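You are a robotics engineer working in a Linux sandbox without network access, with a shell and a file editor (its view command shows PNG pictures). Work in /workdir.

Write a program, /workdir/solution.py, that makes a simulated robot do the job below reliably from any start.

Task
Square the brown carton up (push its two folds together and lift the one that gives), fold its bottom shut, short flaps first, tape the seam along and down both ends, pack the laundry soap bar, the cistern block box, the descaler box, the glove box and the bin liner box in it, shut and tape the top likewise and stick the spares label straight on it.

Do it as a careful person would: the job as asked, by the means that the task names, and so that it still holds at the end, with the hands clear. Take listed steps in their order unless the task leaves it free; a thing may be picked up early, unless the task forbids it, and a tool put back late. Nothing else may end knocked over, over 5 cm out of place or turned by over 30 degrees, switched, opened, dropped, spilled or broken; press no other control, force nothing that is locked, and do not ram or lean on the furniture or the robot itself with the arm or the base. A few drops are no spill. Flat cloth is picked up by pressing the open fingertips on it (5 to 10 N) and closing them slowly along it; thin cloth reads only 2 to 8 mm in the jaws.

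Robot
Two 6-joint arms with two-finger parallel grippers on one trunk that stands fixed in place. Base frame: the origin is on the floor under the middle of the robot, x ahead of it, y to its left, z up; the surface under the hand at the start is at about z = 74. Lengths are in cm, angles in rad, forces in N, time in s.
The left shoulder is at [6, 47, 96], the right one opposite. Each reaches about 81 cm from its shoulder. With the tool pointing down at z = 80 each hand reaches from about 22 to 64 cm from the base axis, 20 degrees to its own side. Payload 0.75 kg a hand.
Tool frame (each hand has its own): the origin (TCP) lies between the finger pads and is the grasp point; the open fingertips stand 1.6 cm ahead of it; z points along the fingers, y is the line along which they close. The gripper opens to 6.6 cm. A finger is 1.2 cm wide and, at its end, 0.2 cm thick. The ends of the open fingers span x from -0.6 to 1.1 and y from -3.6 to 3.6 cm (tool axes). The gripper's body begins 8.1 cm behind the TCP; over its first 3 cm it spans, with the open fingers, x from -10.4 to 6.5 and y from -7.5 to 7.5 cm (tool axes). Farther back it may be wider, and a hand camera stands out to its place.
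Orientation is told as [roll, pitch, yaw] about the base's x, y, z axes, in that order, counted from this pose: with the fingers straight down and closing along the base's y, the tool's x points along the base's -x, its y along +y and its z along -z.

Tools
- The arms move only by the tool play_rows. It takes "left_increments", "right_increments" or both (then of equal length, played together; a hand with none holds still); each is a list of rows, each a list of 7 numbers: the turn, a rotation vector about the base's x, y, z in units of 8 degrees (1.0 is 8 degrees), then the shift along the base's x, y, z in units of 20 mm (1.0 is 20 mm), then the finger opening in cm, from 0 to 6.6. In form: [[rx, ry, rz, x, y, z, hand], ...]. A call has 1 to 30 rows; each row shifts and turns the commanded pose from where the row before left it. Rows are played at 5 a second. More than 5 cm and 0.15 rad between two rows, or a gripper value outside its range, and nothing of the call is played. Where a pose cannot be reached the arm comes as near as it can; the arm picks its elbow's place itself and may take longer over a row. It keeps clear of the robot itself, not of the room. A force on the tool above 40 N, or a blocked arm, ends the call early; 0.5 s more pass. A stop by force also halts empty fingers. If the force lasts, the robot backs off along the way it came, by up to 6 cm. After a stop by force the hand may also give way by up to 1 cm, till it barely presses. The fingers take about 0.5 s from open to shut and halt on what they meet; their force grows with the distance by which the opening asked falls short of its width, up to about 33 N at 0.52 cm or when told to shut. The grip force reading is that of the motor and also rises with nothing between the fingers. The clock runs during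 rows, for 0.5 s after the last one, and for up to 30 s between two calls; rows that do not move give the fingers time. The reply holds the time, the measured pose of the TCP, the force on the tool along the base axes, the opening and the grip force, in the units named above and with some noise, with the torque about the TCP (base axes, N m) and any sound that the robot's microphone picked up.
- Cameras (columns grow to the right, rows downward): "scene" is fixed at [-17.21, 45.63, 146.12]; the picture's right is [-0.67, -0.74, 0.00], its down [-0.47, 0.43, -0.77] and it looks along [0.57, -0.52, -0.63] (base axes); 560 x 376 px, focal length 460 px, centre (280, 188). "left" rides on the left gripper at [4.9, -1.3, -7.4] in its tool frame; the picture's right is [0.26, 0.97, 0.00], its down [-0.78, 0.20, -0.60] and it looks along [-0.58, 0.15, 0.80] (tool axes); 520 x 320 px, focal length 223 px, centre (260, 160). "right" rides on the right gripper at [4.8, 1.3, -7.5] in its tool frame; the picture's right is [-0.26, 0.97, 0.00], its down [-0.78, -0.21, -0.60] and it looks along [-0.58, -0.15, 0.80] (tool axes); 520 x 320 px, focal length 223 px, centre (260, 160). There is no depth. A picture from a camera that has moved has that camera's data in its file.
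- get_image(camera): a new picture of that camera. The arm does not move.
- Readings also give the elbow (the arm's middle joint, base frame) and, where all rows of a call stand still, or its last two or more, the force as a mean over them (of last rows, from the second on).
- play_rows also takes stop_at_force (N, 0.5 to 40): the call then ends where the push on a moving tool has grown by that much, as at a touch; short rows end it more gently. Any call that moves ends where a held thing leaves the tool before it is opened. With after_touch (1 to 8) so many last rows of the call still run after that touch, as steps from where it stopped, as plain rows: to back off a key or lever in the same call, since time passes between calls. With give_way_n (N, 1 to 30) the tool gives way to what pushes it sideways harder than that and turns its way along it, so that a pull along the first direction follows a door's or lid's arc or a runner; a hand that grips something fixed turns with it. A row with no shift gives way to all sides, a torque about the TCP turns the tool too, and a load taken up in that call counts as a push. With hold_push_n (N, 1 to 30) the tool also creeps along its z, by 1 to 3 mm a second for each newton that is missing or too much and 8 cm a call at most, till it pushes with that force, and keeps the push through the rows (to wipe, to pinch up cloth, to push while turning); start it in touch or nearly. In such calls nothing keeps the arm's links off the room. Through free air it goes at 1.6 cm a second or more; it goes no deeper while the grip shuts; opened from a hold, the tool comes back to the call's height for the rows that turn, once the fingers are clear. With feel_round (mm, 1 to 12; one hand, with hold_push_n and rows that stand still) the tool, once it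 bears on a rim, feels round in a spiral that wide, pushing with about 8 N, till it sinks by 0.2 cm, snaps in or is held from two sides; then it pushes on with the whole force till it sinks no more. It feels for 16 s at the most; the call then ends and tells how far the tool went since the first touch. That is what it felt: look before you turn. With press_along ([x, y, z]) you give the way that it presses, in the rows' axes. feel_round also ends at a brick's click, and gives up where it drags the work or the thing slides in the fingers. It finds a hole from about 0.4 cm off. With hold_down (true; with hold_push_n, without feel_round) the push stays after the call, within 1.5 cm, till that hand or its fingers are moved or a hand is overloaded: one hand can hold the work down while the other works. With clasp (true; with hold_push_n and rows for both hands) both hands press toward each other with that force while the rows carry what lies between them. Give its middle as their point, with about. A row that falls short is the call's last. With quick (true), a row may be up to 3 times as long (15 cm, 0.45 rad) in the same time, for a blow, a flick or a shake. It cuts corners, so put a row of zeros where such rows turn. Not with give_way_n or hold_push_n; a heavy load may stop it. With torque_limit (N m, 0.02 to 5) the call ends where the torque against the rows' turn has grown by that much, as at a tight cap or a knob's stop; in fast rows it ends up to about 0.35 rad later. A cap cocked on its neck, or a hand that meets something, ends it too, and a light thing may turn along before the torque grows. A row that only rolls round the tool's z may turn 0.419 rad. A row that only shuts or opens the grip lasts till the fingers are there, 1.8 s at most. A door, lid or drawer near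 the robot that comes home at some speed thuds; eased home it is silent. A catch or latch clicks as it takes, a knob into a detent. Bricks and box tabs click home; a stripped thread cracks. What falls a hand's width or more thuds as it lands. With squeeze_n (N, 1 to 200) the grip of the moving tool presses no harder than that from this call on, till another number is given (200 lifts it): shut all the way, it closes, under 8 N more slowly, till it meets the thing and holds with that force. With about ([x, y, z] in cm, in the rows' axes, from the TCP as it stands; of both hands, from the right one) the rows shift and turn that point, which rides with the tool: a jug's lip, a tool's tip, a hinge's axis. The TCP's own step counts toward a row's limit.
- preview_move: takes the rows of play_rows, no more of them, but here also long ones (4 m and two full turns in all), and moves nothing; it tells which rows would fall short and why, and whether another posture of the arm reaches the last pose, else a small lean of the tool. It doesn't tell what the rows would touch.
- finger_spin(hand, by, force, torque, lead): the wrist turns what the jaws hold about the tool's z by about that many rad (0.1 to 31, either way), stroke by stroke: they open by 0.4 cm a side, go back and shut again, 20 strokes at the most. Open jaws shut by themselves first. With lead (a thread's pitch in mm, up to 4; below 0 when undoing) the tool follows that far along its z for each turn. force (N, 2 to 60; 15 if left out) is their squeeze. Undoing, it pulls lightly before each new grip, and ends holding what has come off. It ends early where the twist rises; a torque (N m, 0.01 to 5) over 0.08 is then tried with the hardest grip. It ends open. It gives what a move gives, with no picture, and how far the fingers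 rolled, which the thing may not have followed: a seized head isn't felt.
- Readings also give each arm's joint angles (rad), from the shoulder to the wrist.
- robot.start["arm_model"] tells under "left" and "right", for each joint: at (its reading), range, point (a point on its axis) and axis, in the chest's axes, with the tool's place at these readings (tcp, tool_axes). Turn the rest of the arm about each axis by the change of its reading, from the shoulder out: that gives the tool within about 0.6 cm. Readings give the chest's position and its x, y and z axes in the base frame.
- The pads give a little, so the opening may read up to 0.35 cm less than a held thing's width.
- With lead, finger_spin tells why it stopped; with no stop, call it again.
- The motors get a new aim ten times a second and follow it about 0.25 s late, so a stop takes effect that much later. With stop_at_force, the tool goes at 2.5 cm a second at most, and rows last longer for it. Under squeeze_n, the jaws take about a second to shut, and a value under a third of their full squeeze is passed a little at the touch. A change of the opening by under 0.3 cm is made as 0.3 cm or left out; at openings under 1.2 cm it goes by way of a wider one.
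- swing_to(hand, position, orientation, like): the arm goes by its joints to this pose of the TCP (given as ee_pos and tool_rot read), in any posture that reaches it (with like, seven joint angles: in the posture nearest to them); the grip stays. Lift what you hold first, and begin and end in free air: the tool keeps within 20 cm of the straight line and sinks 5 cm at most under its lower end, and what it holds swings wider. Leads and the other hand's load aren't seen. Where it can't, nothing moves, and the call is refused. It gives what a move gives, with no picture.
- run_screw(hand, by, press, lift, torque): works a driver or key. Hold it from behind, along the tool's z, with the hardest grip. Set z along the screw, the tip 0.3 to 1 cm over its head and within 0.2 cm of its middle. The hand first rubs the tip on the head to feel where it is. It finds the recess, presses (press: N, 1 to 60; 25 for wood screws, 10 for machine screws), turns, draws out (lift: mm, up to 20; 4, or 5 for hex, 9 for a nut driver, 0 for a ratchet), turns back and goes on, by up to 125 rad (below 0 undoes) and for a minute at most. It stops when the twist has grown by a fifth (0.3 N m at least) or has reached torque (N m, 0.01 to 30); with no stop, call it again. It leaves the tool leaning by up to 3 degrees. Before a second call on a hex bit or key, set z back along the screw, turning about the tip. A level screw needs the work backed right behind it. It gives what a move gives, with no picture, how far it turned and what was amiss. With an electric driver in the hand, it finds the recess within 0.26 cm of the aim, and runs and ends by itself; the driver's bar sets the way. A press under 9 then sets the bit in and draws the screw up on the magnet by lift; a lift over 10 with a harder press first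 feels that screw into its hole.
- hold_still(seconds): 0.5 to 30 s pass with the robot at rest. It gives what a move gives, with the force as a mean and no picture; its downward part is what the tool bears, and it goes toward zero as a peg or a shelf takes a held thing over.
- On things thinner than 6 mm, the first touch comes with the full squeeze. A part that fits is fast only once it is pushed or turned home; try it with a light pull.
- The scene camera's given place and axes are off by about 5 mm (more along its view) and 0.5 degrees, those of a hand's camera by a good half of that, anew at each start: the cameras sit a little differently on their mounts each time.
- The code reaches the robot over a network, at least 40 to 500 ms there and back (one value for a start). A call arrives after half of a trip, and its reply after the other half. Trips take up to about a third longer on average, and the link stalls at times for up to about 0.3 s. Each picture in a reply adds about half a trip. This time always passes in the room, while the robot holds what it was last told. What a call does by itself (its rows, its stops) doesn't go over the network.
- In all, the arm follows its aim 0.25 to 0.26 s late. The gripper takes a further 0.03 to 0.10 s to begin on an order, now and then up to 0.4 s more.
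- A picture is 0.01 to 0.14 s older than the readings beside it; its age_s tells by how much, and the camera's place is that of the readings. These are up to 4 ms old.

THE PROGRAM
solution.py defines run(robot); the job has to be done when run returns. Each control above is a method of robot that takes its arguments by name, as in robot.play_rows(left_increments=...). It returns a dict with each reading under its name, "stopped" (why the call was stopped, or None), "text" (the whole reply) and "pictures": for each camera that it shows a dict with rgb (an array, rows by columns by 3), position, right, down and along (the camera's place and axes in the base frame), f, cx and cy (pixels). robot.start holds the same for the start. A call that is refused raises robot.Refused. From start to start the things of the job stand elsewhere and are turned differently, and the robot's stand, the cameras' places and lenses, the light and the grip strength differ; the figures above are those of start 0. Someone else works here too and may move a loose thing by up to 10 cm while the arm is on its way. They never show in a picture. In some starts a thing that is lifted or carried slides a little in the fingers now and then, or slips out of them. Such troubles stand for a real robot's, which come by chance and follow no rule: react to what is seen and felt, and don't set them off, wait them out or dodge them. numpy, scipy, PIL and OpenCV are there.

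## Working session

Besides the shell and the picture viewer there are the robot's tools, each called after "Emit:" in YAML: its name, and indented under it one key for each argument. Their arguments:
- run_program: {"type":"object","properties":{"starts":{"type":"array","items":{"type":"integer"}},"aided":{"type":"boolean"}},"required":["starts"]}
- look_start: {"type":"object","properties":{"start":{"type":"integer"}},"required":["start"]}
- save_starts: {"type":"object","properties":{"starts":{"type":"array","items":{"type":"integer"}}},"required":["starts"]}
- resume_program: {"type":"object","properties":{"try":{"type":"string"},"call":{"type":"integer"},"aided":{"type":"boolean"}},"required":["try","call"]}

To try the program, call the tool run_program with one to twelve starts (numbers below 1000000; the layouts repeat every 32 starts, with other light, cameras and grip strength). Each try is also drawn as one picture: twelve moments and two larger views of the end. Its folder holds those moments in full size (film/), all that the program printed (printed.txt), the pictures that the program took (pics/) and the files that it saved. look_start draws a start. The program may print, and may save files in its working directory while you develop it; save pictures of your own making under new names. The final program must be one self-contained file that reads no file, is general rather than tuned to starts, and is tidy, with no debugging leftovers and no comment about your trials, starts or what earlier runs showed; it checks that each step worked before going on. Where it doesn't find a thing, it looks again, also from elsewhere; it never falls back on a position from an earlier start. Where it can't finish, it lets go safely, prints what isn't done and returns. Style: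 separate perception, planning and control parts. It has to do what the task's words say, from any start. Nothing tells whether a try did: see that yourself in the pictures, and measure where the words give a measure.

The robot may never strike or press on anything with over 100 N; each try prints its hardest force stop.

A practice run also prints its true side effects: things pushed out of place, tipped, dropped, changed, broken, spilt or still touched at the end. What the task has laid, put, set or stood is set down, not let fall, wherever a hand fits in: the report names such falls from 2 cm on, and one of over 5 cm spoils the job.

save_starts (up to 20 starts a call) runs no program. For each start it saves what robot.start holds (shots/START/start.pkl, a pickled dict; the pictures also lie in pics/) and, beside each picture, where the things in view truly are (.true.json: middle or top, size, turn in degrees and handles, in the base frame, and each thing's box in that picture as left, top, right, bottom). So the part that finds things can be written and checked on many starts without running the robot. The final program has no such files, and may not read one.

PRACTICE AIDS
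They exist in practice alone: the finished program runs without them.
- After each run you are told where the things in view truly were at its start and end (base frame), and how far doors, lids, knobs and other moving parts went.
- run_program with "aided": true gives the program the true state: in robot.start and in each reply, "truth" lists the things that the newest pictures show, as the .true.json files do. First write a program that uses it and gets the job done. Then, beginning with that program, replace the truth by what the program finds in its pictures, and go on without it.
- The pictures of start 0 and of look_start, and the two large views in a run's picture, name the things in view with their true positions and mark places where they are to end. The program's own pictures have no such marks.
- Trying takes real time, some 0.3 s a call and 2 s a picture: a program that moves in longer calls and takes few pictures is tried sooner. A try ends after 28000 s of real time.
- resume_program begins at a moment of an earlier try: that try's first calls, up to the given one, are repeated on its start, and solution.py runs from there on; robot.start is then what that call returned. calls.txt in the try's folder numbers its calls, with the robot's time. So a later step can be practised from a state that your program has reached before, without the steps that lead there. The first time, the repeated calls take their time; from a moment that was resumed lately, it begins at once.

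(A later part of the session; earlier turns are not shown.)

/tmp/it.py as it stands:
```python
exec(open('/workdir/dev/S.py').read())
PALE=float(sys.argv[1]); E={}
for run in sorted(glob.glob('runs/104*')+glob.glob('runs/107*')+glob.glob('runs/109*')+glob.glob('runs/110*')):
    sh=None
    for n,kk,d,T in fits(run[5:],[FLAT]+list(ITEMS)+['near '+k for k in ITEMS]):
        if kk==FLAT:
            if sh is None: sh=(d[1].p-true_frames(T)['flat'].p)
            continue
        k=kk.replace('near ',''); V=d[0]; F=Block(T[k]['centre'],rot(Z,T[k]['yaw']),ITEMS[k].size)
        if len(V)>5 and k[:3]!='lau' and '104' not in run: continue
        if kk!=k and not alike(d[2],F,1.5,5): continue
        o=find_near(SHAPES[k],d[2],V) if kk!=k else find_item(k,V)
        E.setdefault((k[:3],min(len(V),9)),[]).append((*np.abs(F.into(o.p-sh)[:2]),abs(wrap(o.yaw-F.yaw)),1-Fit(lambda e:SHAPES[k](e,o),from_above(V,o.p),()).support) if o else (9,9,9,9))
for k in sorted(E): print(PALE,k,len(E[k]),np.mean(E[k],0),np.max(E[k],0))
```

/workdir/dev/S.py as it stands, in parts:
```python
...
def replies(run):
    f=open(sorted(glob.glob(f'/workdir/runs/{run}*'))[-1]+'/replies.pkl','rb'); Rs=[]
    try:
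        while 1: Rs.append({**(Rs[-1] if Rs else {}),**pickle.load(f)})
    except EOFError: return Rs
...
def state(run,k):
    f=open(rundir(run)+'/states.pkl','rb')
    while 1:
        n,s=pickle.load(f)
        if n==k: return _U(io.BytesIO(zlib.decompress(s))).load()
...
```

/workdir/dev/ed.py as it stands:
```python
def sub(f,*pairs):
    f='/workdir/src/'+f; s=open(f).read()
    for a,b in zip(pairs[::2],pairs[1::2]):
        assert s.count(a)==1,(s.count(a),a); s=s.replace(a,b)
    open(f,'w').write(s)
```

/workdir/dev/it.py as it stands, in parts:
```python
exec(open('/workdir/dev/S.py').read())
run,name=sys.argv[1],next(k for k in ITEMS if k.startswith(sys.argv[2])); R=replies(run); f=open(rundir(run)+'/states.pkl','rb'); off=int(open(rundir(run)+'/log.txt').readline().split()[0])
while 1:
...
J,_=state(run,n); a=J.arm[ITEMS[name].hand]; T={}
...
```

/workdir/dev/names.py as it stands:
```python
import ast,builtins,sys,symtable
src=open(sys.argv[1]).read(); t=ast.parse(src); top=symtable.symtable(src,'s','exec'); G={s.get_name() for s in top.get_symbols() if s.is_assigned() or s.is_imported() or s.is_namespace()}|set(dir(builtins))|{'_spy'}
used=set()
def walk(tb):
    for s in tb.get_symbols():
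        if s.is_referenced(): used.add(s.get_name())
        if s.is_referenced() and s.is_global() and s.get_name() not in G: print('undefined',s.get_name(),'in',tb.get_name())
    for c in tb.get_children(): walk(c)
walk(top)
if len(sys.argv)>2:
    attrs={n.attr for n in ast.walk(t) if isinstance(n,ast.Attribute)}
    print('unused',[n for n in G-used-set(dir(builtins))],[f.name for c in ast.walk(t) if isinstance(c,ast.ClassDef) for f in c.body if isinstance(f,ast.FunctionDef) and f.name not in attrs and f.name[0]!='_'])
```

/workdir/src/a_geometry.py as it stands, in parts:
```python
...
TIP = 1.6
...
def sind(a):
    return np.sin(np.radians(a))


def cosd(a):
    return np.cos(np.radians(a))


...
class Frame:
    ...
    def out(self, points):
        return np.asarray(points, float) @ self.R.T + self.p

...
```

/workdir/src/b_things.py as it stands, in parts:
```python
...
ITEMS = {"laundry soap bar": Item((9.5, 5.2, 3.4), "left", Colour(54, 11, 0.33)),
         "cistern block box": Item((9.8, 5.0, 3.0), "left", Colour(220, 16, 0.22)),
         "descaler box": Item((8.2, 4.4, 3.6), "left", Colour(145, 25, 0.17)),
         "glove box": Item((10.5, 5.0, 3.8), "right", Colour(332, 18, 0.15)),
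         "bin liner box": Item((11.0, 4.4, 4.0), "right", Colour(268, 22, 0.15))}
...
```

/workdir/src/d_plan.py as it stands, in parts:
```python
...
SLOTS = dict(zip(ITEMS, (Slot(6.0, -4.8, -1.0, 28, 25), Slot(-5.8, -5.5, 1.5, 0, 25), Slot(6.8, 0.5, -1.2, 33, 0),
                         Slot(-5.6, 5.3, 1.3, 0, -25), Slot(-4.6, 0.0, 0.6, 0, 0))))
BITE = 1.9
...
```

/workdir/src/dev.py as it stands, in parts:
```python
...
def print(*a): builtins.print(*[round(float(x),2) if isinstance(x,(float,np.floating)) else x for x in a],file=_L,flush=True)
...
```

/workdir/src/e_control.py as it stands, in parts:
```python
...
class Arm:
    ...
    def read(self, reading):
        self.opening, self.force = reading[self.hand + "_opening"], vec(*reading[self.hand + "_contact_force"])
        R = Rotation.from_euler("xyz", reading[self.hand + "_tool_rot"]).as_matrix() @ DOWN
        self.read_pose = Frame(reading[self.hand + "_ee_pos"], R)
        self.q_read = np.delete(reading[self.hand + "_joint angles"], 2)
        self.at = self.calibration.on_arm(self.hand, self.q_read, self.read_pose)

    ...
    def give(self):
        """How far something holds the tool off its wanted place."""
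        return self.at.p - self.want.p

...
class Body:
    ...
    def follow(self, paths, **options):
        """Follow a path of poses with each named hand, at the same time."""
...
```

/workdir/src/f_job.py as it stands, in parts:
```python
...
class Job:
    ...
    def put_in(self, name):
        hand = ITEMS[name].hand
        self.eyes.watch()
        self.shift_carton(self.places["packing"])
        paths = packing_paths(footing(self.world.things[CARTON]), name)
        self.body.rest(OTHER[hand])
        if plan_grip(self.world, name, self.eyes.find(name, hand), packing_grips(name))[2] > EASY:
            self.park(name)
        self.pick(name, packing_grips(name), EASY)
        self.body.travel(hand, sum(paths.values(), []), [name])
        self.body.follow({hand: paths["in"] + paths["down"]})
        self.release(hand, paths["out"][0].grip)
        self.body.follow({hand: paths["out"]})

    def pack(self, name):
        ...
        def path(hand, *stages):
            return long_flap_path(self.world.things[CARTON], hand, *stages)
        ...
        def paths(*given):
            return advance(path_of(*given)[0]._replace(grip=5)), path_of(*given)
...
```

```bash
cd /workdir && cat dev/it.py; export OMP_NUM_THREADS=1; cat > /tmp/t.py <<'E'
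exec(open('/workdir/dev/S.py').read())
import re
for d in sorted(glob.glob('/workdir/runs/14[58]_*')+glob.glob('/workdir/runs/138_*')):
    run=os.path.basename(d); L=open(d+'/log.txt').read(); S={int(b):int(a) for a,b in re.findall(r'^(\d+) STEP (\d+)',L,re.M)}
    if 14 not in S: continue
    R=replies(run); J,T=state(run,S[9]); out=[]
    for k,name in enumerate(ITEMS):
        it=ITEMS[name]; a=J.arm[it.hand]; slot=SLOTS[name]; w,h=it.size[1:]; low = 0.8 + (h - BITE) * cosd(slot.lean) + w / 2 * abs(sind(slot.lean))
        for n in range(S[9+k],S[10+k]):
            if abs(R[n+1][it.hand+'_opening']-w-.9)<.2 and R[n][it.hand+'_opening']<w+.4:
                a.read(R[n]); tip=a.at.out((0,0,TIP)); t=[t for t in R[n]['truth'] if t['name']==name]
                out.append(f"{name[:3]} {tip[2]-74-low:4.1f} F{a.force[2]:3.0f} z{t[0]['centre'][2]-74.7-h/2 if t else -9:4.1f}")
    print(run[-2:],' | '.join(out))
E
python3 /tmp/t.py
```

```text
exec(open('/workdir/dev/S.py').read())
run,name=sys.argv[1],next(k for k in ITEMS if k.startswith(sys.argv[2])); R=replies(run); f=open(rundir(run)+'/states.pkl','rb'); off=int(open(rundir(run)+'/log.txt').readline().split()[0])
while 1:
    n,s=pickle.load(f)
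    if n>0: break
J,_=state(run,n); a=J.arm[ITEMS[name].hand]; T={}
for n in range(int(sys.argv[3]),int(sys.argv[4])+1):
    r=R[n-off]; a.read(r); N={t['name']:t for t in r['truth']}; T.update(N); g=T[name]; F=upright(*((vec(*T['brown carton']['centre'])+T['brown carton back wall']['centre'])/2)[:2],74,wrap(T['brown carton']['yaw'],180))
    print(n,F.p[:2].round(1),'tip',F.into(a.at.out(TIP*Z)).round(1),a.force.round(),a.opening,'in tool',a.at.into(g['centre']).round(1),'in carton',F.into(g['centre']).round(1),g['tilt'],name in N)
45 lau  0.4 F  6 z 1.0 | cis -0.0 F  2 z 1.1 | des  0.0 F  4 z 0.3 | glo  0.0 F  2 z 1.2 | bin -0.1 F  1 z 0.6
46 lau -0.0 F  2 z 1.2 | cis  0.0 F  2 z 1.3 | des -0.3 F  2 z 0.1 | glo  0.2 F  3 z 1.3 | bin  0.0 F  3 z 0.2
47 lau -0.1 F  2 z 1.0 | cis  0.0 F  2 z 1.1 | des  0.7 F  9 z 0.9 | glo  0.2 F  6 z 0.9 | bin  0.4 F  7 z 0.4
48 lau  0.1 F  3 z 1.0 | cis  0.3 F  3 z 1.0 | des  0.5 F  8 z 0.8 | glo  0.2 F  6 z 0.9 | bin  0.5 F 10 z 0.1
52 lau  0.1 F  2 z 1.0 | cis  0.0 F  2 z 1.0 | des  0.7 F  6 z 0.6 | glo  0.1 F  3 z 1.1 | bin  0.4 F  4 z 0.1
56 lau  0.1 F  4 z 1.0 | cis  0.2 F  4 z 1.0 | des  0.1 F  6 z 0.1 | glo -0.0 F  2 z 1.3 | bin  0.1 F  3 z 0.4
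57 lau -0.1 F  2 z 1.0 | cis  0.2 F  4 z 1.2 | des  0.5 F  6 z 0.8 | glo  0.5 F  5 z 1.0 | bin  0.1 F  3 z 0.3
59 lau  0.1 F  2 z 1.1 | cis  0.0 F  2 z 1.0 | des  1.1 F 12 z 1.1 | glo -0.2 F  2 z 1.0 | bin  0.4 F 11 z 0.7
60 lau  0.2 F  2 z 1.1 | cis  0.0 F  2 z 1.2 | des  0.2 F  2 z 0.1 | glo  0.0 F  2 z 1.1 | bin -0.0 F  3 z 0.3
61 lau  0.2 F  3 z 1.0 | cis  0.0 F  2 z 0.9 | des  0.6 F  9 z 0.7 | glo -0.0 F  3 z 1.1 | bin  0.1 F  6 z 0.3
62 lau -0.1 F  2 z 1.0 | cis  0.1 F  2 z 0.9 | des  0.1 F  5 z 0.4 | glo -0.1 F  4 z 1.0 | bin  0.3 F  8 z 0.7
65 lau  0.1 F  2 z 1.4 | cis  0.3 F  3 z 1.2 | des  0.4 F  9 z 0.6 | glo  0.1 F  5 z 1.0 | bin  0.3 F  9 z 0.3
66 lau -0.1 F  4 z 1.0 | cis -0.1 F  2 z 1.1 | des  0.5 F  9 z 1.0 | glo  0.1 F  3 z 1.2 | bin  0.1 F  2 z 1.1
67 lau  0.0 F  1 z 1.1 | cis  0.0 F  2 z 1.2 | des  0.6 F  9 z 0.5 | glo -0.1 F  3 z 1.0 | bin  0.3 F  7 z 0.5
68 lau -0.1 F  2 z 1.0 | cis -0.1 F  2 z 1.1 | des -0.0 F  5 z 0.1 | glo  0.1 F  4 z 1.3 | bin -0.0 F  2 z 0.2
69 lau  0.0 F  1 z 1.5 | cis  0.0 F  2 z 1.5 | des  0.1 F  4 z 0.6 | glo  0.1 F  4 z 0.9 | bin  0.4 F  8 z 0.6
70 lau  0.2 F  2 z 1.3 | cis  0.3 F  2 z 1.3 | des -0.2 F  4 z-0.0 | glo  0.1 F  3 z 1.1 | bin  0.6 F 11 z 0.7
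71 lau  0.3 F  4 z 1.0 | cis  0.0 F  6 z 0.9 | des  0.1 F  5 z 0.2 | glo -0.2 F  4 z 0.9 | bin  0.3 F  9 z 0.6
72 lau -0.2 F  2 z 1.0 | cis  0.0 F  1 z 1.1 | des  1.0 F 11 z 1.0 | glo  0.1 F  3 z 1.5 | bin  0.2 F  2 z 1.0
73 lau  0.0 F  4 z 1.1 | cis  0.0 F  2 z 1.2 | des -0.1 F  5 z 0.1 | glo  0.1 F  6 z 0.9 | bin  0.6 F 16 z 0.6
74 lau -0.2 F  3 z 1.2 | cis -0.0 F  2 z 1.3 | des  1.0 F 10 z 1.3 | glo  0.1 F  3 z 1.2 | bin  0.0 F  2 z 0.5
76 lau -0.1 F  4 z 1.0 | cis  0.0 F  2 z 1.2 | des  0.1 F  2 z 0.3 | glo  0.2 F  4 z 1.1 | bin  0.4 F 11 z 0.7
78 lau  0.4 F  1 z 1.3 | cis  0.2 F  3 z 1.3 | des -0.4 F  1 z 0.1 | glo  0.1 F  2 z 1.6 | bin  0.0 F  3 z 0.3
79 lau -0.1 F  2 z 1.0 | cis  0.1 F  2 z 1.2 | des  0.5 F  9 z 0.8 | glo  0.0 F  3 z 0.9 | bin  0.2 F  4 z 0.1
80 lau -0.2 F  2 z 1.0 | cis  0.1 F  4 z 1.1 | des  0.2 F  6 z 0.3 | glo  0.9 F 16 z 0.8 | bin  1.6 F 18 z 3.5
81 lau  0.0 F  4 z 1.0 | cis  0.2 F  2 z 1.4 | des  0.1 F  3 z 0.2 | glo  0.2 F  9 z 0.9 | bin  0.7 F  8 z 1.3
82 lau -0.0 F  4 z 1.0 | cis -0.0 F  2 z 1.1 | des  0.6 F  7 z 0.9 | glo  0.0 F  4 z 1.0 | bin -0.0 F  2 z 0.3
83 lau -0.1 F  2 z 1.0 | cis  0.2 F  1 z 1.2 | des  0.7 F  9 z 0.9 | glo  0.0 F  3 z 1.2 | bin  0.3 F  9 z 0.1
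84 lau  0.1 F  4 z 1.0 | cis  0.2 F  2 z 1.1 | des  0.6 F  9 z 0.6 | glo  0.0 F  2 z 1.2 | bin  0.1 F  3 z 0.7
85 lau  0.1 F  3 z 1.1 | cis  0.2 F  1 z 1.3 | des  0.1 F  3 z 0.1 | glo  0.1 F  3 z 1.2 | bin -0.0 F  3 z 0.3
86 lau  0.2 F  4 z 1.0 | cis  0.0 F  1 z 1.2 | des  0.7 F 11 z 0.6 | glo  0.1 F  4 z 0.9 | bin  0.1 F  3 z 0.5
87 lau -0.0 F  4 z 1.0 | cis -0.1 F  2 z 1.0 | des  0.1 F  6 z 0.3 | glo  0.1 F  3 z 1.1 | bin  0.1 F  6 z 0.4
```

```bash
cd /workdir && export OMP_NUM_THREADS=1 && PYTHONPATH=dev python3 - <<'E'
from ed import sub
sub('f_job.py','''        self.body.follow({hand: paths["in"] + paths["down"]})
''','''        self.body.follow({hand: paths["in"] + paths["down"]})
        if self.arm[hand].give[2] > 1.2:
            self.body.follow({hand: paths["down"][::-1] + paths["down"]})
''')
E
dev/all 148_start77 321 9 11
```

```text
(no output)
```

Emit:
resume_program:
  try: "148_start77"
  call: 321
  aided: true

```text
start 77: the program ran to its end; ended at 1110 s after 75 calls; force stops 0; side effects: none; picture: runs/149_start77/film.png
truly, at the start (base frame, cm): laundry soap bar middle [50.8, 20.6, 75.7], turned -175.0 degrees; brown carton inside top [39.0, 0.3, 82.8], turned -95.0 degrees; cistern block box middle [53.3, 31.7, 75.5], turned 3.0 degrees; descaler box middle [41.0, 39.2, 75.8], turned 173.0 degrees; glove box middle [43.3, -32.2, 75.9], turned -3.0 degrees; bin liner box middle [58.6, -32.6, 76.0], turned 1.0 degrees; spares label middle [65.0, 26.9, 81.5], turned -97.0 degrees; brown carton back bottom flap middle [32.8, -16.2, 75.2], turned to 0.0 degrees (shut 90.0, open 0.0); brown carton front bottom flap middle [34.1, 0.7, 74.2], turned to 0.0 degrees (shut 90.0, open 0.0); brown carton left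 bottom flap middle [34.8, 4.2, 74.9], turned to 0.0 degrees (shut 90.0, open 0.0); brown carton back wall middle [42.4, -17.0, 75.2], turned to 178.0 degrees (shut 90.0, open 0.0); brown carton left wall middle [44.0, 3.4, 74.9], turned to 2.0 degrees (shut 90.0, open 0.0); brown carton back top flap middle [52.0, -17.8, 75.2], turned to 0.0 degrees (shut 90.0, open 0.0); brown carton front top flap middle [53.3, -0.8, 74.2], turned to 0.0 degrees (shut 90.0, open 0.0); brown carton left top flap middle [53.2, 2.7, 74.9], turned to 0.0 degrees (shut 90.0, open 0.0)
truly, at the end (base frame, cm): brown carton middle [36.5, 3.7, 79.5], turned -4.0 degrees; laundry soap bar middle [41.2, -10.4, 76.4], turned -5.0 degrees; brown carton inside top [36.0, -5.0, 74.8], turned -4.0 degrees; cistern block box middle [29.7, -10.3, 76.2], turned -3.0 degrees; descaler box middle [41.0, 39.2, 75.8], turned 173.0 degrees; glove box middle [33.6, -38.1, 75.9], turned 107.0 degrees; spares label middle [65.0, 26.9, 81.5], turned -97.0 degrees; brown carton back top flap middle [35.8, -13.8, 89.1], turned to -1.3 degrees (shut 90.0, open 0.0); brown carton front top flap middle [36.5, 3.6, 89.1], turned to 1.3 degrees (shut 90.0, open 0.0); brown carton left top flap middle [24.0, -4.2, 88.7], turned to 0.1 degrees (shut 90.0, open 0.0); brown carton right top flap middle [48.3, -5.8, 88.7], turned to 0.0 degrees (shut 90.0, open 0.0); brown carton back wall middle [35.8, -13.7, 79.5], turned to 91.5 degrees (shut 90.0, open 0.0); brown carton left wall middle [24.0, -4.2, 79.5], turned to 88.5 degrees (shut 90.0, open 0.0); brown carton right wall middle [48.3, -5.8, 79.5], turned to 88.5 degrees (shut 90.0, open 0.0); brown carton back bottom flap middle [36.1, -9.4, 74.2], turned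 to 90.1 degrees (shut 90.0, open 0.0); brown carton left bottom flap middle [28.3, -4.4, 74.6], turned to 89.9 degrees (shut 90.0, open 0.0)
truly, parts that move: brown carton back bottom flap turns from 90 (shut) to 0 (open) degrees: 0 at the start, -1.9 to 90.3 on the way, 90.1 at the end; brown carton front bottom flap turns from 90 (shut) to 0 (open) degrees: 0 at the start, 0 to 90.3 on the way, 90.1 at the end; brown carton left bottom flap turns from 90 (shut) to 0 (open) degrees: 0 at the start, 0 to 137.1 on the way, 89.9 at the end; brown carton back wall turns from 90 (shut) to 0 (open) degrees: 178 at the start, 45 to 178 on the way, 91.5 at the end; brown carton left wall turns from 90 (shut) to 0 (open) degrees: 2 at the start, 2 to 135 on the way, 88.5 at the end; brown carton back top flap turns from 90 (shut) to 0 (open) degrees: 0 at the start, -1.3 to 2.7 on the way, -1.3 at the end; brown carton front top flap turns from 90 (shut) to 0 (open) degrees: 0 at the start, 0 to 3.2 on the way, 1.3 at the end; brown carton left top flap turns from 90 (shut) to 0 (open) degrees: 0 at the start, 0 to 0.1 on the way, 0.1 at the end
```

```bash
cd /workdir && dev/l 150
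```

```text
/workdir/runs/149_start77 396 1109.6 s get_image
321 STEP 9
321 pack laundry
   c 333 5 (36.0 -4.7 -4) sh3 [0 0 3 5] e[-0.1  0.3 -0. ] y-4.0 B lw88
   g 341 laundry e(8.1 -1.0 -0) -> None
   in lau[ 5.4 -5.   2.4]-1
363 STEP 10
363 pack cistern
   c 375 5 (36.0 -4.7 -4) sh3 [0 0 4 5] e[-0.1  0.3 -0. ] y-4.0 B lw88
   in lau[ 5.4 -5.   2.4]-1 cis[-6.1 -5.7  2.2]1
DONE
```

```bash
cd /workdir && cat src/[a-f]*_*.py > solution.py && python3 dev/names.py solution.py; python3 -m pyflakes solution.py 2>/dev/null; wc -l solution.py; awk 'length>135' solution.py | wc -l; mkdir -p keep/src150 && cp src/[a-f]*_*.py keep/src150/ && cp solution.py keep/150.py
```

```text
2426 solution.py
0
```

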